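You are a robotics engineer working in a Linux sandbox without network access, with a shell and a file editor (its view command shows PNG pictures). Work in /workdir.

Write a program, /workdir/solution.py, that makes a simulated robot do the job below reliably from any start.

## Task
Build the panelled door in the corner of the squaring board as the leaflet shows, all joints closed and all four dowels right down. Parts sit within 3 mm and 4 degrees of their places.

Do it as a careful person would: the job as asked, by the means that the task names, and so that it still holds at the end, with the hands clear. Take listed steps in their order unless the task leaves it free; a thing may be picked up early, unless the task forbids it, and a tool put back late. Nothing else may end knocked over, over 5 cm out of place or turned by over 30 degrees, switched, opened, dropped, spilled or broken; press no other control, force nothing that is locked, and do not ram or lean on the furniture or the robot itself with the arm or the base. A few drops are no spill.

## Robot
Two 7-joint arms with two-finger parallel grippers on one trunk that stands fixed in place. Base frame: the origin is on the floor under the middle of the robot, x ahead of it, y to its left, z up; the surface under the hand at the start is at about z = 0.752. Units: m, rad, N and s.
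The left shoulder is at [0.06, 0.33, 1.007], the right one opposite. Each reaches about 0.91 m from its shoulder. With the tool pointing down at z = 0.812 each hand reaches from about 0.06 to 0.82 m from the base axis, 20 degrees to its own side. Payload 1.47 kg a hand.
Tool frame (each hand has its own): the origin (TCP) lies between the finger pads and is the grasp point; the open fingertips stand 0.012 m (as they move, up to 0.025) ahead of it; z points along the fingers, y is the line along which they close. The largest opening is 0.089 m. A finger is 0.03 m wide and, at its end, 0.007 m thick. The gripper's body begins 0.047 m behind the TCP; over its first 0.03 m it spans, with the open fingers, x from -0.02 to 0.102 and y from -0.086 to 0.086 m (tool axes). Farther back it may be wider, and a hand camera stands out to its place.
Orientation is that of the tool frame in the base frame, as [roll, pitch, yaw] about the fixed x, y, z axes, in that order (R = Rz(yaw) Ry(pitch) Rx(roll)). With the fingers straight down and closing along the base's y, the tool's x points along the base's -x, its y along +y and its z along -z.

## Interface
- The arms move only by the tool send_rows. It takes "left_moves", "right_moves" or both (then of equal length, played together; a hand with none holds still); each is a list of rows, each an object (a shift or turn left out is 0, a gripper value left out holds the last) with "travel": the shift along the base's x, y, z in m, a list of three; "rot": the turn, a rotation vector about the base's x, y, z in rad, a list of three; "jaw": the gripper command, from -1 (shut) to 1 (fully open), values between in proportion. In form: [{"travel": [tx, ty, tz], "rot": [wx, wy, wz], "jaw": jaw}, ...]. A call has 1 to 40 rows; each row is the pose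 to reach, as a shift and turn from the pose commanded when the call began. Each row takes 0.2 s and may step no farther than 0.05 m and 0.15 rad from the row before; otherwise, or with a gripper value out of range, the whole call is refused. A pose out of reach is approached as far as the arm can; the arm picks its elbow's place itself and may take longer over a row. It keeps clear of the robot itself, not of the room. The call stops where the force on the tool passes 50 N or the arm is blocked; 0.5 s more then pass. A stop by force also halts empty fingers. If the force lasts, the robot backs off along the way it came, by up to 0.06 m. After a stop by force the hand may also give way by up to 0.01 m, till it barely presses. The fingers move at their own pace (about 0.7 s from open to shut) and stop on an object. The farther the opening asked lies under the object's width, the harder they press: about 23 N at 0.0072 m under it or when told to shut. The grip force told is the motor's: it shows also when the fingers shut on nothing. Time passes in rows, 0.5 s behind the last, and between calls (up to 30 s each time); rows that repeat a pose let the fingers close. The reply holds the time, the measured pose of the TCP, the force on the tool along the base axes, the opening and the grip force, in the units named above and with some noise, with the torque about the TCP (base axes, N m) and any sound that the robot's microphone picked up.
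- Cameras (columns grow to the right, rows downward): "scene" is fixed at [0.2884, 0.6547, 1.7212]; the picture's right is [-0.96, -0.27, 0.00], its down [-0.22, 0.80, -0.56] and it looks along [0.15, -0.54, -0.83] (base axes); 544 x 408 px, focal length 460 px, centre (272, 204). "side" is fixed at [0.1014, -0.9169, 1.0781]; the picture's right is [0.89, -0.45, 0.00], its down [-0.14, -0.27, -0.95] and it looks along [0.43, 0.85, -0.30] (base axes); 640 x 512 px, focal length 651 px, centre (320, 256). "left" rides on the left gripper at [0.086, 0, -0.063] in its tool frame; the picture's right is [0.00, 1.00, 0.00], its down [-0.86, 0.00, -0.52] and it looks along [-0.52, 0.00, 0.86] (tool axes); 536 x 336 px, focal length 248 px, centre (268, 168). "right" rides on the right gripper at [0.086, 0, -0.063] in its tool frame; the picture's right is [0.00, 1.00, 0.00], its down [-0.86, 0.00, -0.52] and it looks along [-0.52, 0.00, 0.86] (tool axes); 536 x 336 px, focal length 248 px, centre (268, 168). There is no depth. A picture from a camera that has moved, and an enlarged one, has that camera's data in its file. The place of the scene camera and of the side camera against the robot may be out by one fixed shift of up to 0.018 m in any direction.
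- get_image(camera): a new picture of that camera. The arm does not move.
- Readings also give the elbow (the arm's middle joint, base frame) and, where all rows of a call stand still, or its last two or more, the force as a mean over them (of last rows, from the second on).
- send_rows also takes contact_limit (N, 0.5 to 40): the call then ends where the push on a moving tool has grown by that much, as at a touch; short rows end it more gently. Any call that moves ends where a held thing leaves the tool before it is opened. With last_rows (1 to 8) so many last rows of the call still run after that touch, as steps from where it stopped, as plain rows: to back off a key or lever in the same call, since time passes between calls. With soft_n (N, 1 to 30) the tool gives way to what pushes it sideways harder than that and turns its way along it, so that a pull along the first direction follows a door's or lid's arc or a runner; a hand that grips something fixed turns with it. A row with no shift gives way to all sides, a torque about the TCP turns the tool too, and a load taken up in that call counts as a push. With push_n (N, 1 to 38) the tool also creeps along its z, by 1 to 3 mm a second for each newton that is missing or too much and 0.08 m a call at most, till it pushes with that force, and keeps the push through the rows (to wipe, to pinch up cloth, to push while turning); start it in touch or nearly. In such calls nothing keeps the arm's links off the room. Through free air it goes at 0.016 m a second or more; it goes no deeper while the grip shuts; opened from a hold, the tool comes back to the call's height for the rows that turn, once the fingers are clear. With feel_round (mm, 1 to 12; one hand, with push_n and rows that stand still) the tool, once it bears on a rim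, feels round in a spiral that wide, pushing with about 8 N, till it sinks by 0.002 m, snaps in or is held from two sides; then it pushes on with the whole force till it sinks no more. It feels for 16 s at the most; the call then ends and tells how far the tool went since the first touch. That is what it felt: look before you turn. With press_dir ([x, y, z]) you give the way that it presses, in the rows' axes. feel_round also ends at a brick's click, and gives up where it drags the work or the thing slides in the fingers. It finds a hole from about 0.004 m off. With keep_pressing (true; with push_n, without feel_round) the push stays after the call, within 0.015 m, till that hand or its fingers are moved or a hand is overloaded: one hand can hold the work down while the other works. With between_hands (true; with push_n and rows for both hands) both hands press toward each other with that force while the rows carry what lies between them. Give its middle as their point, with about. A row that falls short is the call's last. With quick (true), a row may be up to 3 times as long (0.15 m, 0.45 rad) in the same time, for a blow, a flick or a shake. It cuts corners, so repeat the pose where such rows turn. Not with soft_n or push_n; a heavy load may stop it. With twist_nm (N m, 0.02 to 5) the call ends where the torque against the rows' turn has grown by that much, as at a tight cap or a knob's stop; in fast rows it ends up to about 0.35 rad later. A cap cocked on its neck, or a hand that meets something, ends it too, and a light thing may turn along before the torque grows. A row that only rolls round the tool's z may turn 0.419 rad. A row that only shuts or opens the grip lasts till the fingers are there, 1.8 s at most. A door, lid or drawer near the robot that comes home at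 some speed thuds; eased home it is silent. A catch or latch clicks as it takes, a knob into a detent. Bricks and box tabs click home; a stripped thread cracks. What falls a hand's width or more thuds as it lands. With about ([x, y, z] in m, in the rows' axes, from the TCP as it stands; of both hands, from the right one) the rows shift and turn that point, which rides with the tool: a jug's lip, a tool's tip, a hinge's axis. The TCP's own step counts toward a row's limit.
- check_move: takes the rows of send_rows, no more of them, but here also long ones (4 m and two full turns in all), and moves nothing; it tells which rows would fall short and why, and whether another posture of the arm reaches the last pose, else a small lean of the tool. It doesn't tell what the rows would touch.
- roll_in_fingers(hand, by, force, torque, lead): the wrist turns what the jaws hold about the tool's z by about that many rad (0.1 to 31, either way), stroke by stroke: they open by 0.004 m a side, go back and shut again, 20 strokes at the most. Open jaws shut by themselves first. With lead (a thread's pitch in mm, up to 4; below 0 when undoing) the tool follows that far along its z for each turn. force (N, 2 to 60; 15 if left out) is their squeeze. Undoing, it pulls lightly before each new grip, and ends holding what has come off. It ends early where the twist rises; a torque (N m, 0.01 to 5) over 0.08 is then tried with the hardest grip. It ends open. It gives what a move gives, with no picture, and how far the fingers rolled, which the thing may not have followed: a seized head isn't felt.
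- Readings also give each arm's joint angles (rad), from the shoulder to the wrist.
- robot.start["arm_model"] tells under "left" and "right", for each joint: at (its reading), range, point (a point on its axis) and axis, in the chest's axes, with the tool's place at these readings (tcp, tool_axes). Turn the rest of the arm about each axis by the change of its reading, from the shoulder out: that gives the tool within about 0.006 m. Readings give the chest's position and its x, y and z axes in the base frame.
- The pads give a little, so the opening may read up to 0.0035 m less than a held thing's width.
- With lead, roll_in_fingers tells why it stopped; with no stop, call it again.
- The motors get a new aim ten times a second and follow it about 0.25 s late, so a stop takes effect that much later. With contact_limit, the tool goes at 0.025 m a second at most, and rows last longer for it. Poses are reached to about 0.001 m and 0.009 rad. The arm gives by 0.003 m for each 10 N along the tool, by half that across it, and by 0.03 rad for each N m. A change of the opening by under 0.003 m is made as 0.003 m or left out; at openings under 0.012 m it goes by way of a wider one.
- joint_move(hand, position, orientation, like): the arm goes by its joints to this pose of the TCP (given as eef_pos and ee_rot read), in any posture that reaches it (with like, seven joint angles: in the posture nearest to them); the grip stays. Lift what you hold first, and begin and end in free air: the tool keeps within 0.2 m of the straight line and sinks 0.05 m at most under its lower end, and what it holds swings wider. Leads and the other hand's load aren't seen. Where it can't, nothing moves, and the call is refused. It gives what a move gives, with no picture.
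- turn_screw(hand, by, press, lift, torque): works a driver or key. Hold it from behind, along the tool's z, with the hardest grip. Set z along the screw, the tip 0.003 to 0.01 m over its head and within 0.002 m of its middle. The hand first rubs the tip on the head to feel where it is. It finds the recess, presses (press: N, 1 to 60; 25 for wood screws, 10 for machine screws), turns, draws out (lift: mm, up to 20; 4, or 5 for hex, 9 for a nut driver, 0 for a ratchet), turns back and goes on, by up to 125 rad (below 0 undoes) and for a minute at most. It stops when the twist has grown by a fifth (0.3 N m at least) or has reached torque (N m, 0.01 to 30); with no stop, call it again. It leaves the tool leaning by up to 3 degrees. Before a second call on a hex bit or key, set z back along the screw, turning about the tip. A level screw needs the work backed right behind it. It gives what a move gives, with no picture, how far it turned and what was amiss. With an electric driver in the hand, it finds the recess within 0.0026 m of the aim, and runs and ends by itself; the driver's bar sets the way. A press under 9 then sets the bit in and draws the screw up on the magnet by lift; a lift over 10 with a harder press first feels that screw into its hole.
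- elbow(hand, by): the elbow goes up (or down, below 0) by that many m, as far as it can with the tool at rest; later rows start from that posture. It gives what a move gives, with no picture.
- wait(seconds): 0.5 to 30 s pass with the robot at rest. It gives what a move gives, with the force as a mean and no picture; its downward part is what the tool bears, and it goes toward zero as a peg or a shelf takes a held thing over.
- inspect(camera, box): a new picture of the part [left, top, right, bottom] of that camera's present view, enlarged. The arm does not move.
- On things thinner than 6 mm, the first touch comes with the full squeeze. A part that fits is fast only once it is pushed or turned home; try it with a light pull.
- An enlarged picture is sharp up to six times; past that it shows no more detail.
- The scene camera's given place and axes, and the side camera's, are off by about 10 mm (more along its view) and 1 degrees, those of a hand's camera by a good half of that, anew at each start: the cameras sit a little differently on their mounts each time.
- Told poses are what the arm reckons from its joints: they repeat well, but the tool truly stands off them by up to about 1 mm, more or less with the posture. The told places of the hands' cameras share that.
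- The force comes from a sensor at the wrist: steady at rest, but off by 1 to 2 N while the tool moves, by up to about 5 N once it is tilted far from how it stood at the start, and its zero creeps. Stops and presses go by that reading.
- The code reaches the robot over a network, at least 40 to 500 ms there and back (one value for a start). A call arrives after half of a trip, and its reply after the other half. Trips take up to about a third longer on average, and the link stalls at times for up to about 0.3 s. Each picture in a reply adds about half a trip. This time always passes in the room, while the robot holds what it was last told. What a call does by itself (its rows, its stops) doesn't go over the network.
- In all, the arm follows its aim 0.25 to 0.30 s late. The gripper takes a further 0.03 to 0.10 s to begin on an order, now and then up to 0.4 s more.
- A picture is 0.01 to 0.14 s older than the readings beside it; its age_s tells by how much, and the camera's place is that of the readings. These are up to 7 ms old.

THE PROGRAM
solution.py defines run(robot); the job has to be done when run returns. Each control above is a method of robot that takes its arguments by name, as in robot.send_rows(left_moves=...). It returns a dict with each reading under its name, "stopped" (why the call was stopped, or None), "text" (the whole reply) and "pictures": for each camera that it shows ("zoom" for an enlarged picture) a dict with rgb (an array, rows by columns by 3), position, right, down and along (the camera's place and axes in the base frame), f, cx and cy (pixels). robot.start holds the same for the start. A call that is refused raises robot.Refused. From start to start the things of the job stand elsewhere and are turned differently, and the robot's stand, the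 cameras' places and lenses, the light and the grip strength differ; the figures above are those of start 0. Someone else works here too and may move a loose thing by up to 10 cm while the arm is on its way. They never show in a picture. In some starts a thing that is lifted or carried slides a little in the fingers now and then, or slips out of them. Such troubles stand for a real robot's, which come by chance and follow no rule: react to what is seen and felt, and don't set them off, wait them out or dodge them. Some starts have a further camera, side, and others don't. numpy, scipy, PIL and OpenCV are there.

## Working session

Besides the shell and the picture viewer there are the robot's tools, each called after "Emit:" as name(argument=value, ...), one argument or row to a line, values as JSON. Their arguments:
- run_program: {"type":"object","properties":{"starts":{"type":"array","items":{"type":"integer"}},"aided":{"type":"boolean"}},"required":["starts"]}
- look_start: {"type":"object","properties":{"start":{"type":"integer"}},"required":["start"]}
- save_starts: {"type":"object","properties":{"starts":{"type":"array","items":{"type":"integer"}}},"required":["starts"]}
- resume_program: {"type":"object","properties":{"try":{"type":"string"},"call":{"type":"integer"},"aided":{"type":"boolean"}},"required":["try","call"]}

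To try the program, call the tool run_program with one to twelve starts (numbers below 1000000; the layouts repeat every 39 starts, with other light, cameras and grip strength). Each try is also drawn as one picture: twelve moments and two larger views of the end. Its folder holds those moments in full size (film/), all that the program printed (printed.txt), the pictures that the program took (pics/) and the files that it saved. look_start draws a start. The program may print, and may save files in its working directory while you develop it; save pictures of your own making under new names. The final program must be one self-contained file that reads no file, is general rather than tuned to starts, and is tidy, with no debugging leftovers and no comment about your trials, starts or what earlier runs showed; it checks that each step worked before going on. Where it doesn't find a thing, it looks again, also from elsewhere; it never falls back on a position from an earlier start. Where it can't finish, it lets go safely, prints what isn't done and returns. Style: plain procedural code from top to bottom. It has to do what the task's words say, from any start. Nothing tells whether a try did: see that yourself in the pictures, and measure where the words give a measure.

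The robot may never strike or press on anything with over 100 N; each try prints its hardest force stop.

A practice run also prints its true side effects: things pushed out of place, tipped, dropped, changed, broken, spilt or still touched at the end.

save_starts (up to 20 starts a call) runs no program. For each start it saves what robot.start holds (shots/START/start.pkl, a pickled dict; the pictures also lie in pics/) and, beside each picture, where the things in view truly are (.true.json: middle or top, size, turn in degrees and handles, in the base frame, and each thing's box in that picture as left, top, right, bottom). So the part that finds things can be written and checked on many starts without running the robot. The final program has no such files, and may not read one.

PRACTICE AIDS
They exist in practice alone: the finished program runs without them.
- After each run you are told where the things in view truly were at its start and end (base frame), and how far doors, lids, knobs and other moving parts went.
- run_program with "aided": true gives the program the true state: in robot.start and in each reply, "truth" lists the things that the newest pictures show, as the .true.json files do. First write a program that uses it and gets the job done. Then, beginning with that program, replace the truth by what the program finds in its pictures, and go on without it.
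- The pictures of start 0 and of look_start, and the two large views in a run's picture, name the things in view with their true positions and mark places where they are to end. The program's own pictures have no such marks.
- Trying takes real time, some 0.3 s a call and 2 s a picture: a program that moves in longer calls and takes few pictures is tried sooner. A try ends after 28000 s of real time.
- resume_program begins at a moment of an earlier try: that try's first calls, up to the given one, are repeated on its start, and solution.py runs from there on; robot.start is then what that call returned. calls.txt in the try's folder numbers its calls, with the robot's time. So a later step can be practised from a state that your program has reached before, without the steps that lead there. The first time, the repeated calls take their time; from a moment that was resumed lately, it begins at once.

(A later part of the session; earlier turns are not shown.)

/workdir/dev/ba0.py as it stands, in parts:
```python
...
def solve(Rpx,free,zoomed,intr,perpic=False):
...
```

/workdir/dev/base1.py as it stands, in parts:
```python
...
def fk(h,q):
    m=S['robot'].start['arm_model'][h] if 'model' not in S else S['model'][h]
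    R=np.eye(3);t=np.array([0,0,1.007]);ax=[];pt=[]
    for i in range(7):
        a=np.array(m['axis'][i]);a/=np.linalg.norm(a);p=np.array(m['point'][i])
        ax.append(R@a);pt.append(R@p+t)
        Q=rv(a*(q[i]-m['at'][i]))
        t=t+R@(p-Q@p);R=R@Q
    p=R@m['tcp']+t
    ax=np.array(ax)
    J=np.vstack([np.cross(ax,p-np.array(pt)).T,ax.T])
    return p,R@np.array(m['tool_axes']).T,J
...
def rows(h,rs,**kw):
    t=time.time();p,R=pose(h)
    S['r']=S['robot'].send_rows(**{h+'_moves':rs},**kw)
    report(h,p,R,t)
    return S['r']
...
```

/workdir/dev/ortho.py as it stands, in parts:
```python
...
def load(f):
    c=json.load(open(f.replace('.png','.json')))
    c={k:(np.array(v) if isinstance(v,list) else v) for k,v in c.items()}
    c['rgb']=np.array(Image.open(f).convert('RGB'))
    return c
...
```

```bash
cd /workdir; cat dev/fit0.py; cat dev/ba0.py; cat dev/ortho.py; cat dev/mont.py
```

```text
import numpy as np, cv2, pickle
from scipy.spatial.transform import Rotation as Rot
from scipy.optimize import least_squares
from scipy.ndimage import gaussian_filter1d
from PIL import Image
D=dict(sL=.29,sW=.04,hx=.125,hy=-.005,hr=.0054,rB=.122,rW=.04,rL=.178,tW=.026,tz=.0135,thx=.076,thr=.0057,mB=.0845,mW=.03,mL=.097,mT=.016,pL=.097,pW=.058,pz=.013,
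       fh=.016,fw=.02,fL=.30,fl=.16,bU=.31,bV=.30,bz=0.012,kS=.084,kH=.024,pfL=.068,pfW=.029,pbL=.082,pbW=.043)
def rect(a,b,z,ch,c=(0,0),m=0.002):
    P=[np.array([c[0]+sx*a/2,c[1]+sy*b/2,z]) for sx,sy in((1,1),(-1,1),(-1,-1),(1,-1))]
    return [(P[i],P[(i+1)%4],ch,m) for i in range(4)]
def ring(c,r,z,ch,n=10):
    A=-np.arange(n+1)*2*np.pi/n
    out=[]
    for a in A[:-1]:
        p=np.array([c[0]+r*np.cos(a),c[1]+r*np.sin(a),z]);t=np.array([np.sin(a),-np.cos(a),0])*0.0005
        out.append((p-t,p+t,ch,0))
    return out
def tenon(b,L,w,z,m=0.004):
    out=[]
    for s in(1,-1):
        v=lambda x,y:np.array([s*x,s*y,z])
        out+=[(v(b/2+m,-w/2),v(L/2-.004,-w/2),0,0),(v(L/2,-w/2+.003),v(L/2,w/2-.003),0,0),(v(L/2-.004,w/2),v(b/2+m,w/2),0,0)]
    return out
def body(b,w,tw):
    E=rect(b,w,.02,0)
    out=[E[0],E[2]]
    for s in(1,-1):
        v=lambda x,y:np.array([s*x,s*y,.02])
        out+=[(v(b/2,-w/2+.0015),v(b/2,-w/2+.005),0,0),(v(b/2,w/2-.005),v(b/2,w/2-.0015),0,0)]
    return out
def edges(k,D):
    if k=='door stile': return rect(D['sL'],D['sW'],.02,0)+ring((D['hx'],D['hy']),D['hr'],.02,0)+ring((-D['hx'],D['hy']),D['hr'],.02,0)
    if k=='lock rail': return body(D['rB'],D['rW'],0)+tenon(D['rB'],D['rL'],D['tW'],D['tz'])
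    if k=='end rail': return body(D['rB'],D['rW'],0)+tenon(D['rB'],D['rL'],D['tW'],D['tz'])+ring((D['thx'],0),D['thr'],D['tz'],0)+ring((-D['thx'],0),D['thr'],D['tz'],0)
    if k=='short muntin': return body(D['mB'],D['mW'],0)+[e for e in tenon(D['mB'],D['mL'],D['mT'],D['tz'])[1::3]]
    if k=='raised panel': return rect(D['pL'],D['pW'],D['pz'],2,m=.004)+rect(D['pfL'],D['pfW'],.02,0)+[(b,a,c,m) for a,b,c,m in rect(D['pbL'],D['pbW'],D['pz'],0)]
    if k=='peg holder': return rect(D['kS'],D['kS'],D['kH'],1)
    if k=='board':
        z=D['bz']+D['fh'];w=D['fw']
        P=[np.array([x,y,z]) for x,y in((-w,-w),(D['fl'],-w),(D['fl'],0),(0,0),(0,D['fL']),(-w,D['fL']))]
        E=[(P[i],P[(i+1)%6],1,.003) for i in range(6)]
        Q=[np.array([x,y,D['bz']]) for x,y in((D['fl']+.02,-w),(D['bU'],-w),(D['bU'],D['bV']),(0.02,D['bV']))]
        return E+[(Q[i],Q[i+1],3,.003) for i in range(3)]
D0=dict(D)
def samples(k,D):
    P=[];T=[];C=[]
    for (a,b,ch,m),(a0,b0,_,_) in zip(edges(k,D),edges(k,D0)):
        L=np.linalg.norm(b-a);t=(b-a)/L
        L0=np.linalg.norm(b0-a0)
        n=max(1,int((L0-2*m)/0.006))
        for i in range(n):
            P.append(a+t*(m+(L-2*m)*(i+.5)/n));T.append(t*(L-2*m)/n/2);C.append(ch)
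    return np.array(P),np.array(T),np.array(C)
def cam(c,k):
    R=np.array([c['right'],c['down'],c['along']]).T
    return R@Rot.from_rotvec(k[3:6]).as_matrix(),c['position']+R@k[:3]
def proj(c,k,P):
    R,p=cam(c,k);d=(P-p)@R
    xy=d[:,:2]/np.maximum(d[:,2:],1e-3)
    xy=xy*(1+k[7]*(xy**2).sum(1,keepdims=True))
    return xy*c['f']*(1+k[6])+[c['cx']-.5,c['cy']-.5]
def world(P,x,z=0.74):
    c,s=np.cos(x[2]),np.sin(x[2])
    return P@np.array([[c,s,0],[-s,c,0],[0,0,1]])+[x[0],x[1],z]
CH=np.array([[.5,.5,0],[1,0,-.7],[.5,-.5,-.5],[1,-1,0]])
def measure(c,k,kind,x,R):
    P,T,C=samples(kind,D)
    img=c['rgb'].astype('f4')
    a=proj(c,k,world(P-T,x));b=proj(c,k,world(P+T,x));m=proj(c,k,world(P,x))
    t=(b-a);n=np.stack([t[:,1],-t[:,0]],1);n/=np.linalg.norm(n,axis=1,keepdims=True)+1e-9
    s=np.arange(-R-2,R+2.01,.5)
    G=m[:,None,None,:]+np.linspace(-.4,.4,5)[None,:,None,None]*t[:,None,None,:]+s[None,None,:,None]*n[:,None,None,:]
    ok=(G[...,0].min((1,2))>0)&(G[...,0].max((1,2))<535)&(G[...,1].min((1,2))>0)&(G[...,1].max((1,2))<335)
    V=cv2.remap(img,G[...,0].reshape(len(P)*5,-1).astype('f4'),G[...,1].reshape(len(P)*5,-1).astype('f4'),cv2.INTER_LINEAR).reshape(len(P),5,-1,3).mean(1)
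    ok&=(V.max(2).min(1)>55)|(np.linalg.norm(T,axis=1)<.0006)
    v=np.einsum('nsc,nc->ns',V,CH[C])
    g=gaussian_filter1d(v,1.5,axis=1,order=1)[:,3:-3];s=s[3:-3]
    i=np.argmax(g*np.exp(-.5*(s/R)**2),1);i=np.clip(i,1,len(s)-2);r=np.arange(len(P))
    for _ in range(3): i=np.clip(i+np.argmax(np.stack([g[r,i-1],g[r,i],g[r,i+1]]),0)-1,1,len(s)-2)
    g0,g1,g2=g[r,i-1],g[r,i],g[r,i+1]
    ok&=(g1>1.5)&(g1>=g0)&(g1>=g2)
    off=s[i]+.5*.5*(g0-g2)/np.minimum(g0-2*g1+g2,-1e-6)
    return np.nonzero(ok)[0],(m+off[:,None]*n)[ok],n[ok]
def draw(c,k,objs,sc=2):
    im=cv2.resize(c['rgb'],None,fx=sc,fy=sc,interpolation=cv2.INTER_CUBIC)
    for kind,x in objs:
        P,T,C=samples(kind,D)
        for u in proj(c,k,world(P,x)):
            if np.abs(u).max()<2000: cv2.circle(im,tuple(((u+.5)*sc*16-8).astype(int)),16,(255,0,255),-1,cv2.LINE_AA,4)
    return im
if __name__=='__main__':
    sh=pickle.load(open('runs/005_start0/shots.pkl','rb'))
    T={}
    for s in sh:
        for t in s[3]: T[(t['name'],tuple(t['centre']))]=t
    objs=[[t['name'],np.array([*t['centre'][:2],np.radians(t['yaw']+(90 if 'rail' in t['name'] else 0))])] for t in T.values() if t['name'] not in('leaflet','walnut dowel')]
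    objs.append(['board',np.array([0.652,0.095,np.pi])])
    K={'left':np.zeros(8),'right':np.zeros(8)}
    pickle.dump(objs,open('dev/objs.pkl','wb'))
    Image.fromarray(np.vstack([np.hstack([draw(sh[i][2],K[sh[i][0]],objs) for i in r]) for r in((0,14),(18,33))])).save('pics/m0.png')
import sys; sys.path.insert(0,'dev')
from fit0 import *
import fit0
sh=pickle.load(open('runs/005_start0/shots.pkl','rb'))
objs=pickle.load(open('dev/objs.pkl','rb'))
objs[-1][1]=np.array([0.643,0.093,np.pi])
K={'left':np.zeros(8),'right':np.zeros(8)}
use=[i for i,s in enumerate(sh) if s[2]['along'][2]<-.8]
def solve(Rpx,free,zoomed,intr,perpic=False):
    M=[]
    for i in use:
        h,_,c,_=sh[i]
        if c['f']>300 and not zoomed: continue
        for j,(kind,x) in enumerate(objs):
            if np.linalg.norm(x[:2]-c['position'][:2])>.35 and kind!='board': continue
            idx,u,n=measure(c,K[h],kind,x,Rpx*(c['f']/248)**.7)
            if len(idx): M.append((i,j,idx,u,n))
    nk=8 if intr else 6
    x0=np.concatenate([K['left'][:nk],K['right'][:nk]]+[o[1] for o in objs]+[[D[k] for k in free]])
    def res(x,split=False):
        k={'left':np.r_[x[:nk],np.zeros(8-nk)],'right':np.r_[x[nk:2*nk],np.zeros(8-nk)]}
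        d=dict(D);d.update(zip(free,x[2*nk+3*len(objs):]))
        SP={kd:samples(kd,d)[0] for kd in set(o[0] for o in objs)}
        W=[world(SP[o[0]],x[2*nk+3*j:][:3]) for j,o in enumerate(objs)]
        r=[((proj(sh[i][2],k[sh[i][0]],W[j][idx])-u)*n).sum(1)/(sh[i][2]['f']/248)**.7 for i,j,idx,u,n in M]
        return r if split else np.concatenate(r)
    s=least_squares(res,x0,loss='cauchy',f_scale=max(.4,Rpx/6),x_scale=1e-3,max_nfev=8)
    x=s.x
    K['left'][:nk]=x[:nk];K['right'][:nk]=x[nk:2*nk]
    for j,o in enumerate(objs): o[1]=x[2*nk+3*j:][:3]
    D.update(zip(free,x[2*nk+3*len(objs):]))
    print(Rpx,len(s.fun),np.median(np.abs(s.fun)),np.round(K['left']*1000,1),np.round(K['right']*1000,1))
    if perpic:
        r=res(x,True)
        for i in use:
            a=[rr for rr,m in zip(r,M) if m[0]==i]
            if a: a=np.concatenate(a);print(i,sh[i][0],len(a),round(np.median(np.abs(a)),2),round(np.median(a),2))
B=['fh','fw','fL','fl','bU','bV']
solve(10,[],False,False);solve(7,B,False,False);solve(5,B,False,False)
free=B+['hx','hy','hr','rB','tW','tz','thx','thr','mB','pz','pfL','pfW','pbL','pbW','bz']
solve(3,free,True,False);solve(2,free,True,False,True)
print({k:round(v*1000,2) for k,v in D.items()})
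for o in objs: print(o[0],np.round(o[1][:2],4),round(np.degrees(o[1][2]),2))
pickle.dump((objs,K,D),open('dev/ba0.pkl','wb'))
Image.fromarray(np.vstack([np.hstack([draw(sh[i][2],K[sh[i][0]],objs) for i in r]) for r in((2,16),(18,33))])).save('pics/m0.png')
solve(2,free+['sL','sW','rW','rL','mW','mL','pL','pW'],True,True)
print({k:round(v*1000,2) for k,v in D.items()})
import numpy as np, cv2, json, glob, pickle
from PIL import Image
def load(f):
    c=json.load(open(f.replace('.png','.json')))
    c={k:(np.array(v) if isinstance(v,list) else v) for k,v in c.items()}
    c['rgb']=np.array(Image.open(f).convert('RGB'))
    return c
def proj(c,P):
    d=np.asarray(P)-c['position']
    z=d@c['along']
    return np.stack([c['cx']+c['f']*(d@c['right'])/z,c['cy']+c['f']*(d@c['down'])/z],-1),z
def ortho(c,z,x0,x1,y0,y1,res):
    xs=np.arange(x1,x0,-res);ys=np.arange(y1,y0,-res)
    X,Y=np.meshgrid(xs,ys,indexing='ij')
    uv,d=proj(c,np.stack([X,Y,np.full_like(X,z)],-1))
    uv[d<=0]=-10
    return cv2.remap(c['rgb'],(uv[...,0]-.5).astype('f4'),(uv[...,1]-.5).astype('f4'),cv2.INTER_LINEAR)
import sys
from PIL import Image, ImageDraw
def mont(files,out,cols=3,scale=1.0):
    ims=[Image.open(f).convert('RGB') for f in files]
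    w=max(i.size[0] for i in ims);h=max(i.size[1] for i in ims)
    W=Image.new('RGB',(w*min(cols,len(ims)),h*((len(ims)+cols-1)//cols)))
    for j,im in enumerate(ims):
        ImageDraw.Draw(im).text((3,3),files[j].split('/')[-1],fill=(255,0,255))
        W.paste(im,((j%cols)*w,(j//cols)*h))
    if scale!=1: W=W.resize((int(W.size[0]*scale),int(W.size[1]*scale)),Image.LANCZOS)
    W.save(out)
if __name__=='__main__':
    mont(sys.argv[4:],sys.argv[1],int(sys.argv[2]),float(sys.argv[3]))
```

View /workdir/start0/pics/000_scene.png

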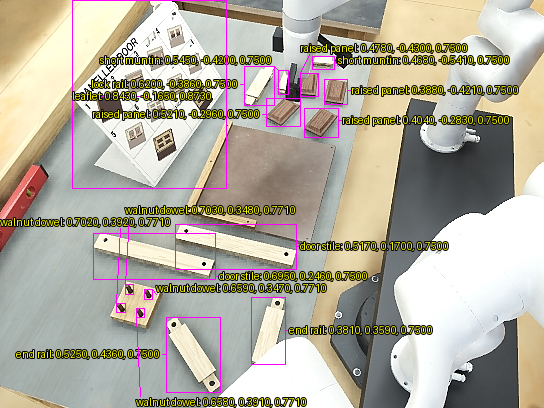

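```bash
cd /workdir; ls pics runs/005_start0/pics | head -120; cat shots/0/pics/*scene.true.json | head -c 3500; python3 - <<'E'
import pickle,numpy as np
sh=pickle.load(open('runs/005_start0/shots.pkl','rb'))
for i,s in enumerate(sh): print(i,s[0],np.round(s[1][0],3),np.round(s[2]['along'],2),round(s[2]['f']))
print(pickle.load(open('dev/ba0.pkl','rb'))[2])
E
```

```text
pics:
m0.png
m1.png
m2.png

runs/005_start0/pics:
000_left.json
000_left.png
000_right.json
000_right.png
000_scene.json
000_scene.png
000_side.json
000_side.png
003_right.json
003_right.png
006_right.json
006_right.png
007_zoom.json
007_zoom.png
009_zoom.json
009_zoom.png
011_right.json
011_right.png
012_zoom.json
012_zoom.png
015_right.json
015_right.png
016_zoom.json
016_zoom.png
018_right.json
018_right.png
019_zoom.json
019_zoom.png
022_right.json
022_right.png
024_right.json
024_right.png
027_right.json
027_right.png
028_zoom.json
028_zoom.png
030_right.json
030_right.png
033_right.json
033_right.png
035_right.json
035_right.png
038_right.json
038_right.png
043_left.json
043_left.png
046_left.json
046_left.png
048_left.json
048_left.png
051_left.json
051_left.png
053_left.json
053_left.png
055_zoom.json
055_zoom.png
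058_left.json
058_left.png
059_zoom.json
059_zoom.png
061_left.json
061_left.png
062_zoom.json
062_zoom.png
065_left.json
065_left.png
066_zoom.json
066_zoom.png
068_zoom.json
068_zoom.png
071_zoom.json
071_zoom.png
073_zoom.json
073_zoom.png
076_left.json
076_left.png
{"time_s": 0.0, "things": [{"name": "door stile", "centre": [0.517, 0.17, 0.75], "size": [0.29, 0.04, 0.02], "yaw": 1.0, "tilt": 0, "foot_top_z": [0.74, 0.76], "box": [175, 224, 296, 269]}, {"name": "end rail", "centre": [0.525, 0.436, 0.75], "size": [0.04, 0.178, 0.02], "yaw": 53.0, "tilt": 0, "foot_top_z": [0.74, 0.76], "box": [166, 317, 220, 392]}, {"name": "short muntin", "centre": [0.468, -0.541, 0.75], "size": [0.097, 0.03, 0.02], "yaw": -173.0, "tilt": 0, "foot_top_z": [0.74, 0.76], "box": [312, 56, 334, 69]}, {"name": "raised panel", "centre": [0.521, -0.296, 0.75], "size": [0.097, 0.058, 0.02], "yaw": -111.0, "tilt": 0, "foot_top_z": [0.74, 0.76], "box": [266, 98, 300, 126]}, {"name": "raised panel", "centre": [0.404, -0.283, 0.75], "size": [0.097, 0.058, 0.02], "yaw": -108.0, "tilt": 0, "foot_top_z": [0.74, 0.76], "box": [304, 108, 338, 137]}, {"name": "door stile", "centre": [0.695, 0.246, 0.75], "size": [0.29, 0.04, 0.02], "yaw": 1.0, "tilt": 0, "foot_top_z": [0.74, 0.76], "box": [93, 233, 215, 279]}, {"name": "end rail", "centre": [0.381, 0.359, 0.75], "size": [0.04, 0.178, 0.02], "yaw": 1.0, "tilt": 0, "foot_top_z": [0.74, 0.76], "box": [251, 297, 285, 364]}, {"name": "short muntin", "centre": [0.545, -0.42, 0.75], "size": [0.097, 0.03, 0.02], "yaw": -90.0, "tilt": 0, "foot_top_z": [0.74, 0.76], "box": [278, 70, 288, 94]}, {"name": "raised panel", "centre": [0.478, -0.43, 0.75], "size": [0.097, 0.058, 0.02], "yaw": -82.0, "tilt": 0, "foot_top_z": [0.74, 0.76], "box": [300, 73, 318, 96]}, {"name":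 "raised panel", "centre": [0.388, -0.421, 0.75], "size": [0.097, 0.058, 0.02], "yaw": -88.0, "tilt": 0, "foot_top_z": [0.74, 0.76], "box": [324, 79, 347, 104]}, {"name": "lock rail", "centre": [0.62, -0.386, 0.75], "size": [0.04, 0.178, 0.02], "yaw": -6.0, "tilt": 0, "foot_top_z": [0.74, 0.76], "box": [244, 66, 274, 105]}, {"name": "walnut dowel", "centre": [0.658, 0.391, 0.771], "size": [0.01, 0.01, 0.05], "yaw": -89.0, "tilt": 0, "foot_top_z": [0.746, 0.796], "box": [136, 308, 144, 317]}, {"name": "walnut dowel", "centre": [0.702, 0.392, 0.771], "size": [0.01, 0.01, 0.05], "yaw": -89.0, "tilt": 0, "foot_top_z": [0.746, 0.796], "box": [116, 303, 125, 312]}, {"name": "walnut dowel", "centre": [0.659, 0.347, 0.771], "size": [0.01, 0.01, 0.05], "yaw": -89.0, "tilt": 0, "foot_top_z": [0.746, 0.796], "box": [144, 289, 152, 299]}, {"name": "walnut dowel", "centre": [0.703, 0.348, 0.771], "size": [0.01, 0.01, 0.05], "yaw": -89.0, "tilt": 0, "foot_top_z": [0.746, 0.796], "box": [125, 284, 133, 294]}, {"name": "leaflet", "centre": [0.843, -0.165, 0.873], "size": [0.42, 0.193, 0.265], "yaw": -98.0, "tilt": 0, "foot_top_z": [0.74, 1.005], "box": [72, 0, 226, 188]}]}0 right [ 0.45 -0.35  1.  ] [-0.  0. -1.] 248
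1 right [ 0.479 -0.296  0.852] [-0.01 -0.   -1.  ] 248
2 right [ 0.479 -0.296  0.852] [-0.01 -0.   -1.  ] 744
3 right [ 0.504 -0.42   0.852] [ 0.  0. -1.] 744
4 right [ 0.579 -0.386  0.852] [-0. -0. -1.] 248
5 right [ 0.579 -0.386  0.852] [-0. -0. -1.] 496
6 right [ 0.619 -0.369  0.859] [-0.01 -0.51 -0.86] 248
7 right [ 0.619 -0.369  0.859] [-0.01 -0.51 -0.86] 744
8 right [ 0.52  -0.228  0.837] [ 0.01 -0.86 -0.5 ] 248
9 right [ 0.52  -0.228  0.837] [ 0.01 -0.86 -0.5 ] 991
10 right [ 0.564 -0.297  0.901] [-0.52  0.01 -0.86] 248
11 right [ 0.52  -0.338  0.901] [ 0.    0.52 -0.86] 248
12 right [ 0.545 -0.488  0.836] [ 0.    0.86 -0.5 ] 248
13 right [ 0.545 -0.488  0.836] [ 0.    0.86 -0.5 ] 991
14 right [ 0.48  -0.059  0.983] [-0. -0. -1.] 248
15 right [0.52  0.024 0.969] [-0.   -0.52 -0.86] 248
16 right [ 0.604 -0.061  0.969] [-0.52  0.   -0.85] 248
17 right [ 0.52  -0.144  0.97 ] [ 0.    0.52 -0.86] 248
18 left [0.509 0.299 1.052] [-0. -0. -1.] 248
19 left [0.551 0.369 0.944] [-0.   -0.51 -0.86] 248
20 left [0.619 0.301 0.944] [-0.52 -0.   -0.85] 248
21 left [0.549 0.231 0.944] [ 0.    0.52 -0.86] 248
22 left [0.517 0.211 0.902] [-0. -0. -1.] 248
23 left [0.4   0.211 0.852] [ 0.    0.01 -1.  ] 991
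24 left [0.4   0.076 0.838] [-0.    0.91 -0.42] 248
25 left [0.4   0.076 0.838] [-0.    0.91 -0.42] 744
26 left [0.517 0.077 0.838] [-0.    0.91 -0.41] 248
27 left [0.517 0.077 0.838] [-0.    0.91 -0.41] 744
28 left [0.364 0.32  0.849] [-0.11  0.13 -0.98] 248
29 left [0.364 0.32  0.849] [-0.11  0.14 -0.98] 496
30 left [0.34  0.43  0.852] [-0.  0. -1.] 1239
31 left [0.382 0.505 0.83 ] [-0.   -0.91 -0.41] 991
32 left [0.639 0.37  0.872] [-0. -0. -1.] 744
33 left [0.579 0.1   0.862] [-0.    0.01 -1.  ] 248
{'sL': 0.29, 'sW': 0.04, 'hx': np.float64(0.12489675310468538), 'hy': np.float64(-0.004895065331277169), 'hr': np.float64(0.004968565498300464), 'rB': np.float64(0.12162523576661292), 'rW': 0.04, 'rL': 0.178, 'tW': np.float64(0.026203353075644767), 'tz': np.float64(0.013025062002379427), 'thx': np.float64(0.07604855254913948), 'thr': np.float64(0.005507031776104345), 'mB': np.float64(0.08442139182932261), 'mW': 0.03, 'mL': 0.097, 'mT': 0.016, 'pL': 0.097, 'pW': 0.058, 'pz': np.float64(0.012178424073444114), 'fh': np.float64(0.013240630693892754), 'fw': np.float64(0.020890824372186267), 'fL': np.float64(0.3003904171236215), 'fl': np.float64(0.16131204423272175), 'bU': np.float64(0.30111400794643356), 'bV': np.float64(0.3005187507211781), 'bz': np.float64(0.011125132852724637), 'kS': 0.084, 'kH': 0.024, 'pfL': np.float64(0.07021467916476351), 'pfW': np.float64(0.0312775074707947), 'pbL': np.float64(0.0826879802913541), 'pbW': np.float64(0.04340554435234213)}
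```

```bash
cd /workdir; python3 - <<'E'
import pickle,numpy as np
from PIL import Image
sh=pickle.load(open('runs/005_start0/shots.pkl','rb'))
Image.fromarray(np.vstack([np.hstack([sh[i][2]['rgb'] for i in r]) for r in((0,1,9),(13,14,16),(18,24,25),(30,31,32))])).save('pics/m0.png')
E
```

```text
(no output)
```

View /workdir/pics/m0.png

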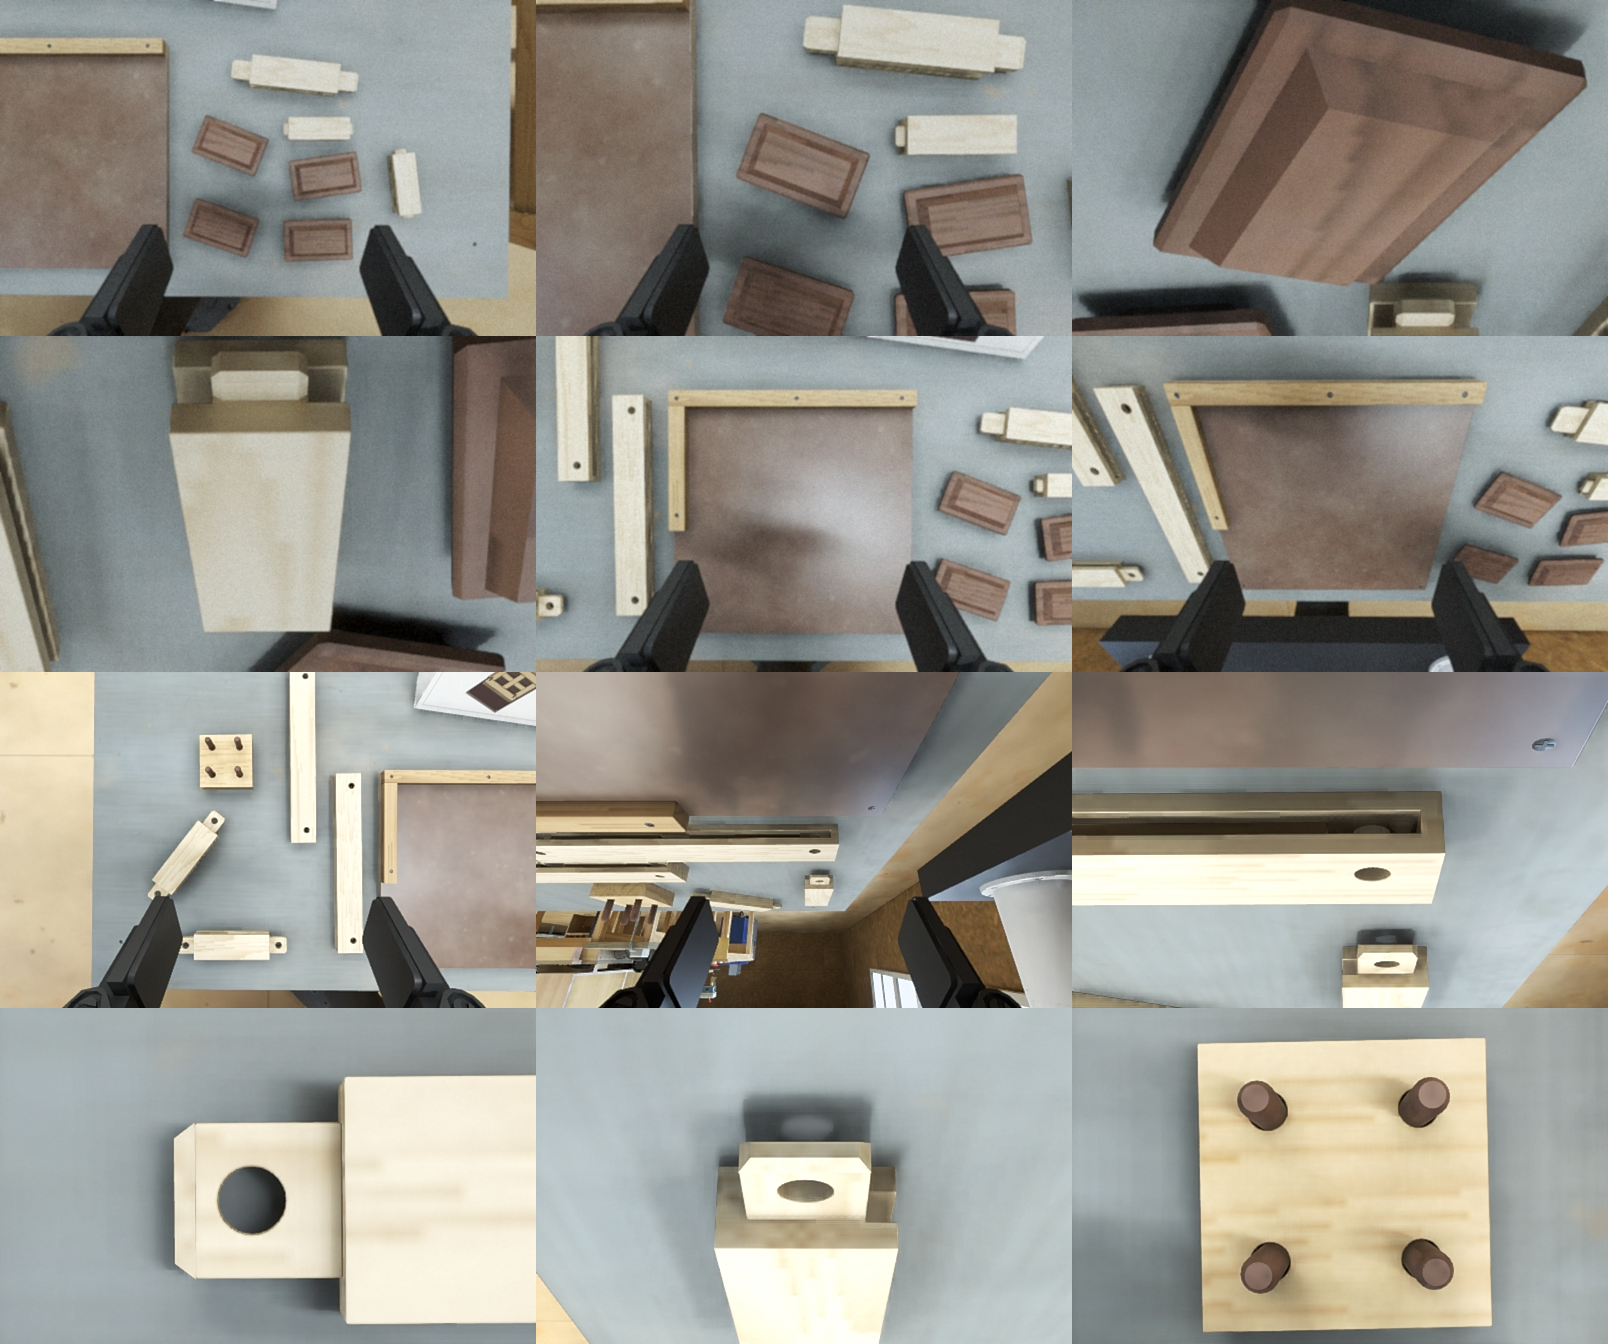

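```bash
cd /workdir; python3 - <<'E'
import json,glob,numpy as np,cv2,pickle
L={}
for n in range(20):
    T={}
    for f in glob.glob(f'shots/{n}/pics/*.true.json'):
        for t in json.load(open(f))['things']:
            T[(t['name'],tuple(t['centre']))]=t
    L[n]=list(T.values())
pickle.dump(L,open('dev/layouts.pkl','wb'))
S=280
ims=[]
for n in range(20):
    im=np.full((int(1.0*S),int(1.45*S),3),255,'u1')
    px=lambda p:(int((0.72-p[1])*S*16),int((1.1-p[0])*S*16))
    for t in L[n]:
        a=np.radians(t['yaw']);c,s=np.cos(a),np.sin(a)
        P=[np.array(t['centre'][:2])+np.array([[c,-s],[s,c]])@[sx*t['size'][0]/2,sy*t['size'][1]/2] for sx,sy in((1,1),(-1,1),(-1,-1),(1,-1))]
        col={'door stile':(255,0,0),'end rail':(0,150,0),'lock rail':(0,150,150),'short muntin':(0,0,255),'raised panel':(120,60,0),'walnut dowel':(0,0,0)}.get(t['name'],(150,150,150))
        cv2.polylines(im,[np.array([px(p) for p in P])],True,col,1,cv2.LINE_AA,4)
    for s in(1,-1): cv2.circle(im,px((0.06,s*.33)),int(.72*S*16),(200,200,255),1,cv2.LINE_AA,4)
    cv2.putText(im,f'{n} {len(L[n])}',(5,20),0,.6,(0,0,0));cv2.rectangle(im,(0,0),im.shape[1::-1],(0,0,0))
    ims.append(im)
from PIL import Image
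Image.fromarray(np.vstack([np.hstack(ims[i*4:i*4+4]) for i in range(5)])).save('pics/m0.png')
print(set(t['name'] for n in L for t in L[n]))
E
```

```text
{'short muntin', 'raised panel', 'walnut dowel', 'peg holder', 'lock rail', 'end rail', 'leaflet', 'door stile'}
```

View /workdir/pics/m0.png

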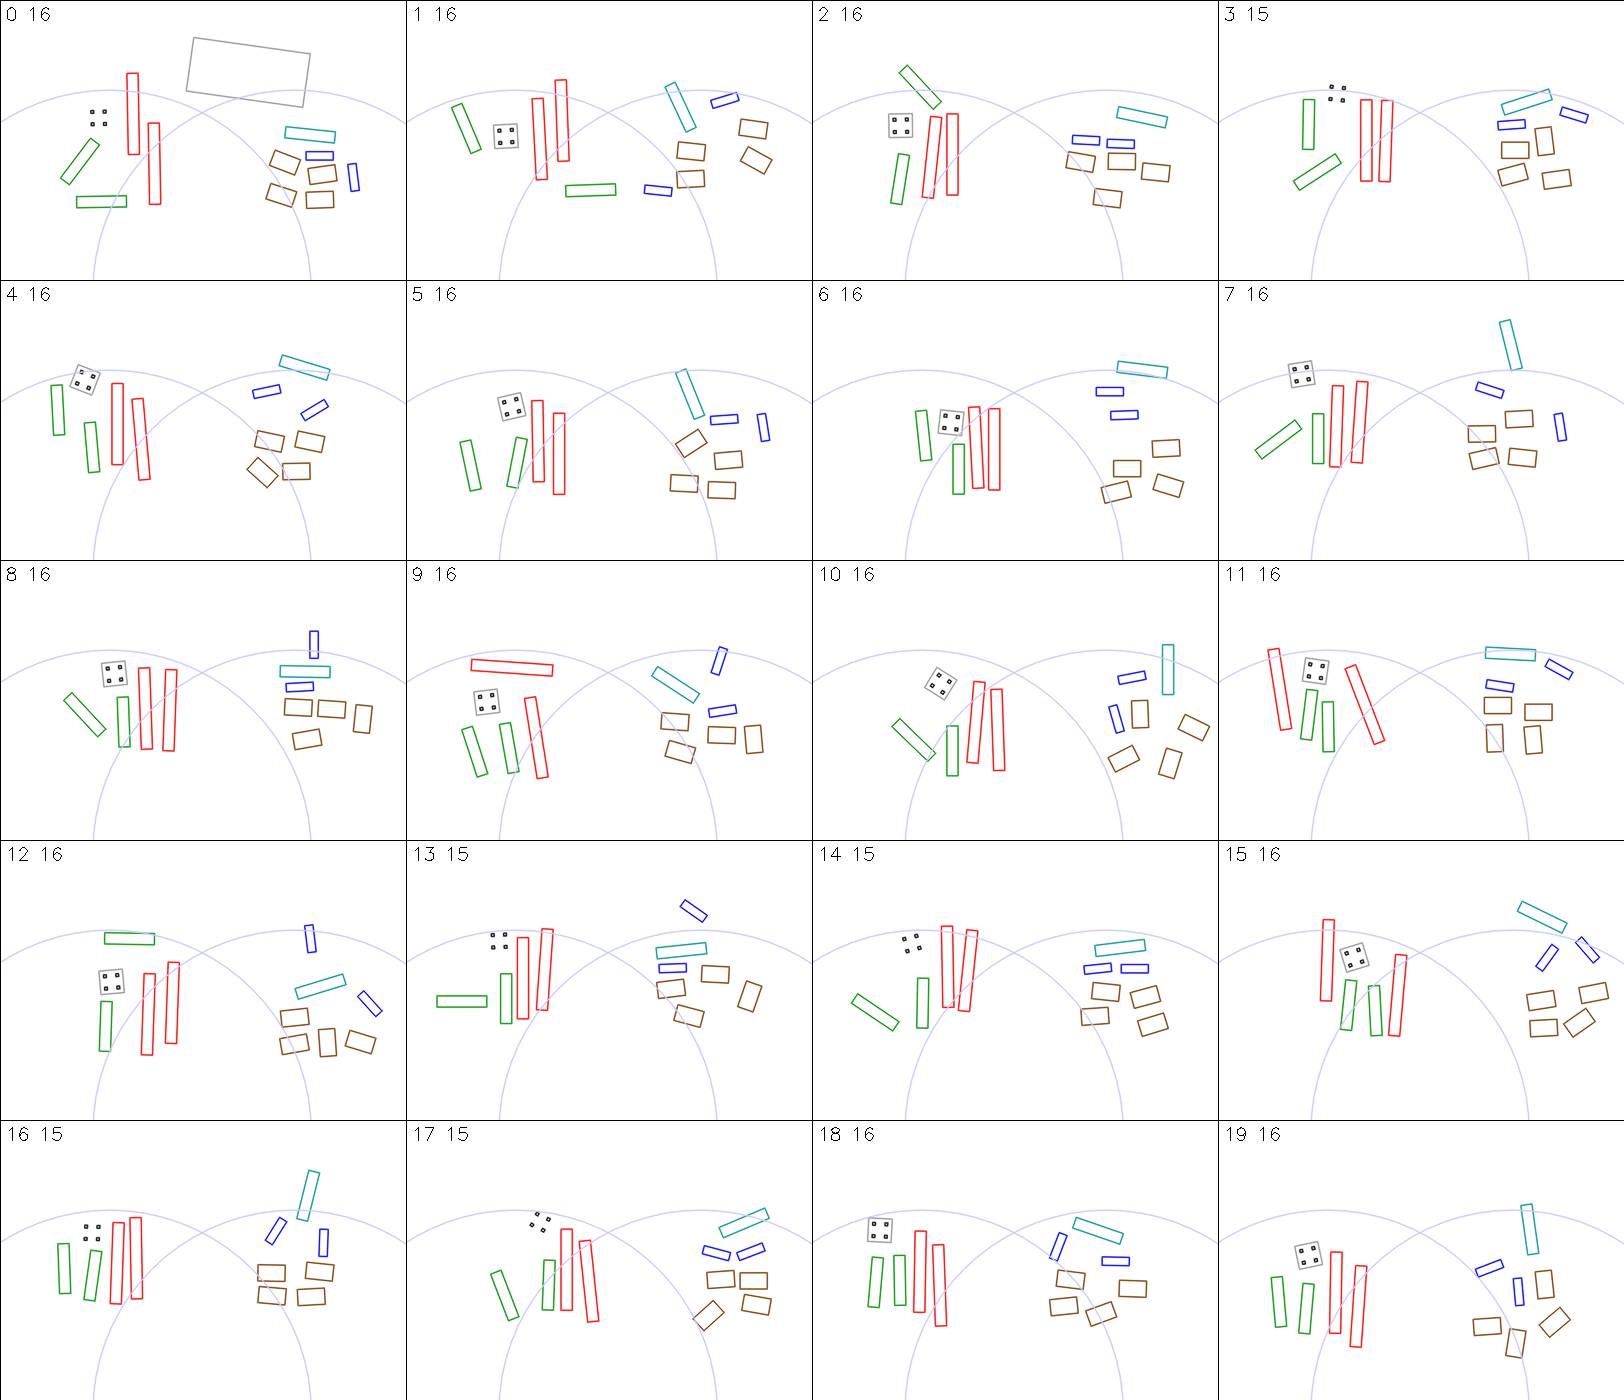

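```bash
cd /workdir; cat > dev/m0.py <<'E'
import numpy as np, time, pickle, os
from scipy.spatial.transform import Rotation
W={'aim':{},'jaw':{'left':.0887,'right':.0887}}
SIDE={'left':1,'right':-1}
DOWN=np.diag([1.,-1,-1,1])
def frame(x=0,y=0,z=0,yaw=0,pitch=0,roll=0):
    T=np.eye(4);T[:3,:3]=Rotation.from_euler('ZYX',[yaw,-pitch,roll]).as_matrix();T[:3,3]=x,y,z
    return T
def turn(w): return Rotation.from_rotvec(w).as_matrix()
def rotvec(R): return Rotation.from_matrix(R).as_rotvec()
def tip(w): return 0.055*np.sqrt(1-((w/2-0.009)/0.055)**2)-0.0298
def fk(h,q):
    m=W['model'][h]
    R=np.eye(3);t=np.array([0,0,1.007]);ax=[];pt=[]
    for i in range(7):
        a=np.array(m['axis'][i]);a/=np.linalg.norm(a);p=np.array(m['point'][i])
        ax.append(R@a);pt.append(R@p+t)
        Q=turn(a*(q[i]-m['at'][i]))
        t=t+R@(p-Q@p);R=R@Q
    p=R@m['tcp']+t
    ax=np.array(ax)
    return p,R@np.array(m['tool_axes']).T,np.vstack([np.cross(ax,p-np.array(pt)).T,ax.T])
def ik(h,H):
    s=SIDE[h];p=H[:3,3];R=(H@DOWN)[:3,:3]
    az=np.arctan2(p[1]-s*0.33,p[0]-0.06)
    yaw=(np.arctan2(R[1,0],R[0,0])-az+np.pi)%(2*np.pi)-np.pi
    q=np.array([-s*az,0.4,0,1.8,0,0.94,s*yaw])
    for _ in range(40):
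        p1,R1,J=fk(h,q)
        e=np.r_[p-p1,rotvec(R@R1.T)]
        if np.abs(e).max()<1e-5: break
        J[:,2]=0
        d=J.T@np.linalg.solve(J@J.T+1e-4*np.eye(6),e)
        q+=d*min(1,0.5/np.abs(d).max())
    return q
def here(h):
    r=W['r'];T=np.eye(4);T[:3,:3]=Rotation.from_euler('xyz',r[h+'_ee_rot']).as_matrix();T[:3,3]=r[h+'_eef_pos']
    return T@DOWN
def call(name,h,**kw):
    t=time.time();r=W['r']=getattr(W['robot'],name)(**kw);W['n']=W.get('n',0)+1
    W['last']=(name,time.time()-t)
def report(h,H):
    r=W['r'];T=here(h);b=np.linalg.inv(W['B'])@T
    print(W['n'],W['last'][0][:5],h[0],'uvz',np.round(b[:3,3]*1000,1),'err',np.round((T-H)[:3,3]*1000,1),np.round(rotvec(T[:3,:3]@H[:3,:3].T),3),r['stopped'],'F',r[h+'_force'],'w',r[h+'_grip_width'],r[h+'_finger_force'],'t',r['time_s'],'real',round(W['last'][1],1),*[l for l in r['text'].split('\n') if 'sound' in l.lower() or 'click' in l.lower()])
def jm(h,H):
    call('joint_move',h,hand=h,position=H[:3,3].tolist(),orientation=Rotation.from_matrix((H@DOWN)[:3,:3]).as_euler('xyz').tolist(),like=ik(h,H).tolist())
    W['aim'][h]=H;report(h,H)
def move(h,*path,width=None,step=0.03,hold=0,**kw):
    A=W['aim'][h];rows=[];P=A
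    if width is not None: W['jaw'][h]=width
    for Q in path or [A]:
        d=(Q-P)[:3,3];w=rotvec(Q[:3,:3]@P[:3,:3].T)
        n=int(max(1,np.ceil(np.linalg.norm(d)/step),np.ceil(np.linalg.norm(w)/0.14)))
        for i in range(1,n+1):
            rows.append({'travel':((P-A)[:3,3]+d*i/n).tolist(),'rot':rotvec(turn(w*i/n)@P[:3,:3]@A[:3,:3].T).tolist(),'jaw':float(np.clip(W['jaw'][h]/.04435-1,-1,1))})
        P=Q
    call('send_rows',h,**{h+'_moves':rows+rows[-1:]*hold},**kw)
    report(h,P)
    if W['r']['stopped'] or 'push_n' in kw:
        d=(P-A)[:3,3];T=here(h);P=P.copy()
        if len(path)==1 and 'soft_n' not in kw and 'feel_round' not in kw:
            d/=np.linalg.norm(d)+1e-9;P[:3,3]=A[:3,3]+d*(d@(T-A)[:3,3])
        else: P=T
    W['aim'][h]=P
    return W['r']['stopped']
def up(H,dz): return frame(z=dz)@H
def snap(h,box=None):
    r=W['robot'].get_image(camera=h) if box is None else W['robot'].inspect(camera=h,box=box)
    W['n']+=1
    c=list(r['pictures'].values())[0]
    W.setdefault('shots',[]).append((h,here(h),c,r.get('truth')));pickle.dump(W['shots'],open('shots.pkl','wb'))
    print(W['n'],'snap',h,'cam in hand',np.round((np.linalg.inv(here(h))@[*c['position'],1])[:3]*1000,2))
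    return c
def begin(robot):
    W['robot']=robot;W['r']=robot.start;W['n']=0
    W['model']=robot.start.get('arm_model') or MODEL
    if 'left_eef_pos' not in robot.start: call('wait','left',seconds=.5)
    for h in SIDE: W['aim'][h]=here(h)
E
python3 - <<'E'
import pickle,numpy as np
s=pickle.load(open('shots/0/start.pkl','rb'))
open('dev/m0.py','a').write('MODEL='+repr({h:{k:np.array(v).tolist() for k,v in s['arm_model'][h].items()} for h in ('left','right')})+'\n')
objs,K,D=pickle.load(open('dev/ba0.pkl','rb'))
for o in objs: print(o[0],np.round(o[1][:2],4),round(np.degrees(o[1][2]),2))
print(s['arm_model']['left'])
E
cat > dev/t1.py <<'E'
rad=np.radians
def grip(P,w,dx=0,flip=0,pitch=0,clear=.003):
    return P@frame(dx,0,clear+.015*abs(np.sin(pitch)),flip*np.pi,pitch)@frame(z=tip(w))
def fetch(h,P,Q,w,**k):
    G=grip(P,w,**k);H=grip(Q,w,**k)
    jm(h,up(G,.07));move(h,up(G,.025),width=w+.014);move(h,G,contact_limit=5)
    move(h,width=w-.009);move(h,up(G,.07));jm(h,up(H,.06));move(h,up(H,.008));move(h,up(H,-.002),contact_limit=3)
    return H
def leave(h,w):
    move(h,width=w+.010);move(h,up(W['aim'][h],.06))
def on(u,v,yaw=0): return W['B']@frame(u,v,0,yaw)
def pusher(u,v,w,clear=.003): return on(u+.0147,v,np.pi)@frame(z=clear+tip(w))
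def push(h,u0,u1,v,w,limit=8,clear=.003):
    jm(h,up(pusher(u0,v,w,clear),.05));snap(h);move(h,pusher(u0,v,w,clear),width=w)
    move(h,pusher(u1,v,w,clear),contact_limit=limit);A=W['aim'][h]
    move(h,A@frame(-.006),A@frame(-.006,0,.07));snap(h)
W['B']=frame(.6461,.0957,.752,np.pi)
E

```

```text
door stile [0.5166 0.1706] 0.94
end rail [0.5236 0.4366] 142.63
short muntin [ 0.4694 -0.5408] -172.98
raised panel [ 0.5219 -0.2953] -111.1
raised panel [ 0.4048 -0.2828] -108.78
door stile [0.694  0.2465] 0.87
end rail [0.3798 0.3597] 90.61
short muntin [ 0.5455 -0.4195] -89.94
raised panel [ 0.4789 -0.4301] -81.8
raised panel [ 0.3882 -0.4205] -87.58
lock rail [ 0.6203 -0.3857] 83.78
peg holder [0.6796 0.3704] -88.9
board [0.6461 0.0957] 180.1
{'at': [-0.74508, -0.25342, -0.05463, 2.20034, -0.01449, 1.1952, 2.34991], 'range': [[-3.05433, 3.05433], [-2.02458, 2.05949], [-3.05433, 3.05433], [-0.05236, 3.15905], [-3.05433, 3.05433], [-1.65806, 3.10669], [-3.05433, 3.05433]], 'point': [[0.06, 0.33, 0.0], [0.06, 0.33, 0.0], [0.006, 0.2802, 0.2836], [0.0414, 0.3167, 0.2968], [0.2842, 0.5646, 0.243], [0.2842, 0.5646, 0.243], [0.3375, 0.6187, 0.1459]], 'axis': [[0.0, 0.0, -1.0], [-0.678, 0.735, 0.0], [0.1843, 0.17, -0.9681], [-0.7159, 0.6981, -0.0137], [-0.6529, -0.6623, 0.3676], [-0.7122, 0.702, -0.0002], [0.0004, 0.0007, 1.0]], 'slides': [False, False, False, False, False, False, False], 'tcp': [0.3374, 0.6186, -0.0039], 'tool_axes': [[-1.0, -0.0009, 0.0004], [-0.0009, 1.0, -0.0007], [-0.0004, -0.0007, -1.0]]}
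```

```bash
cd /workdir; cat dev/m0.py dev/t1.py > solution.py; cat >> solution.py <<'E'
def run(robot):
    begin(robot)
    jm('right',frame(.33,-.52,1.0))
    jm('left',frame(.4,.35,.95))
    T=lambda x,y,a:frame(x,y,.74,rad(a))
    h='left'
    H=fetch(h,T(.5166,.1706,.94),on(.05,.151,np.pi/2),.04)
    move(h,frame(y=.012)@W['aim'][h],contact_limit=4)
    leave(h,.04)
    push(h,.08,.03,.145,.07)
    H=fetch(h,T(.3798,.3597,90.61),on(.138,.024,np.pi),.04,clear=.014,dx=-.02)
    move(h,frame(y=.008)@W['aim'][h],contact_limit=4)
    move(h,frame(y=-.0005)@W['aim'][h]);snap(h)
    move(h,frame(x=.045)@W['aim'][h],contact_limit=8)
    leave(h,.04);snap(h)
    H=fetch(h,T(.5236,.4366,142.63),on(.138,.27,0),.04,flip=1);snap(h)
    move(h,frame(x=.045)@W['aim'][h],contact_limit=8)
    leave(h,.04);snap(h)
    jm('left',frame(.33,.52,1.0))
    h='right'
    H=fetch(h,T(.6203,-.3857,83.78),on(.138,.145,np.pi),.04);snap(h)
    move(h,frame(x=.045)@W['aim'][h],contact_limit=8)
    leave(h,.04);snap(h)
    call('wait',h,seconds=.5);print((np.linalg.inv(here(h))@[*W['shots'][-1][2]['position'],1])[:3]*1000)
    jm(h,up(on(.2,.145,np.pi),.13));snap(h)
E
```

```text
(no output)
```

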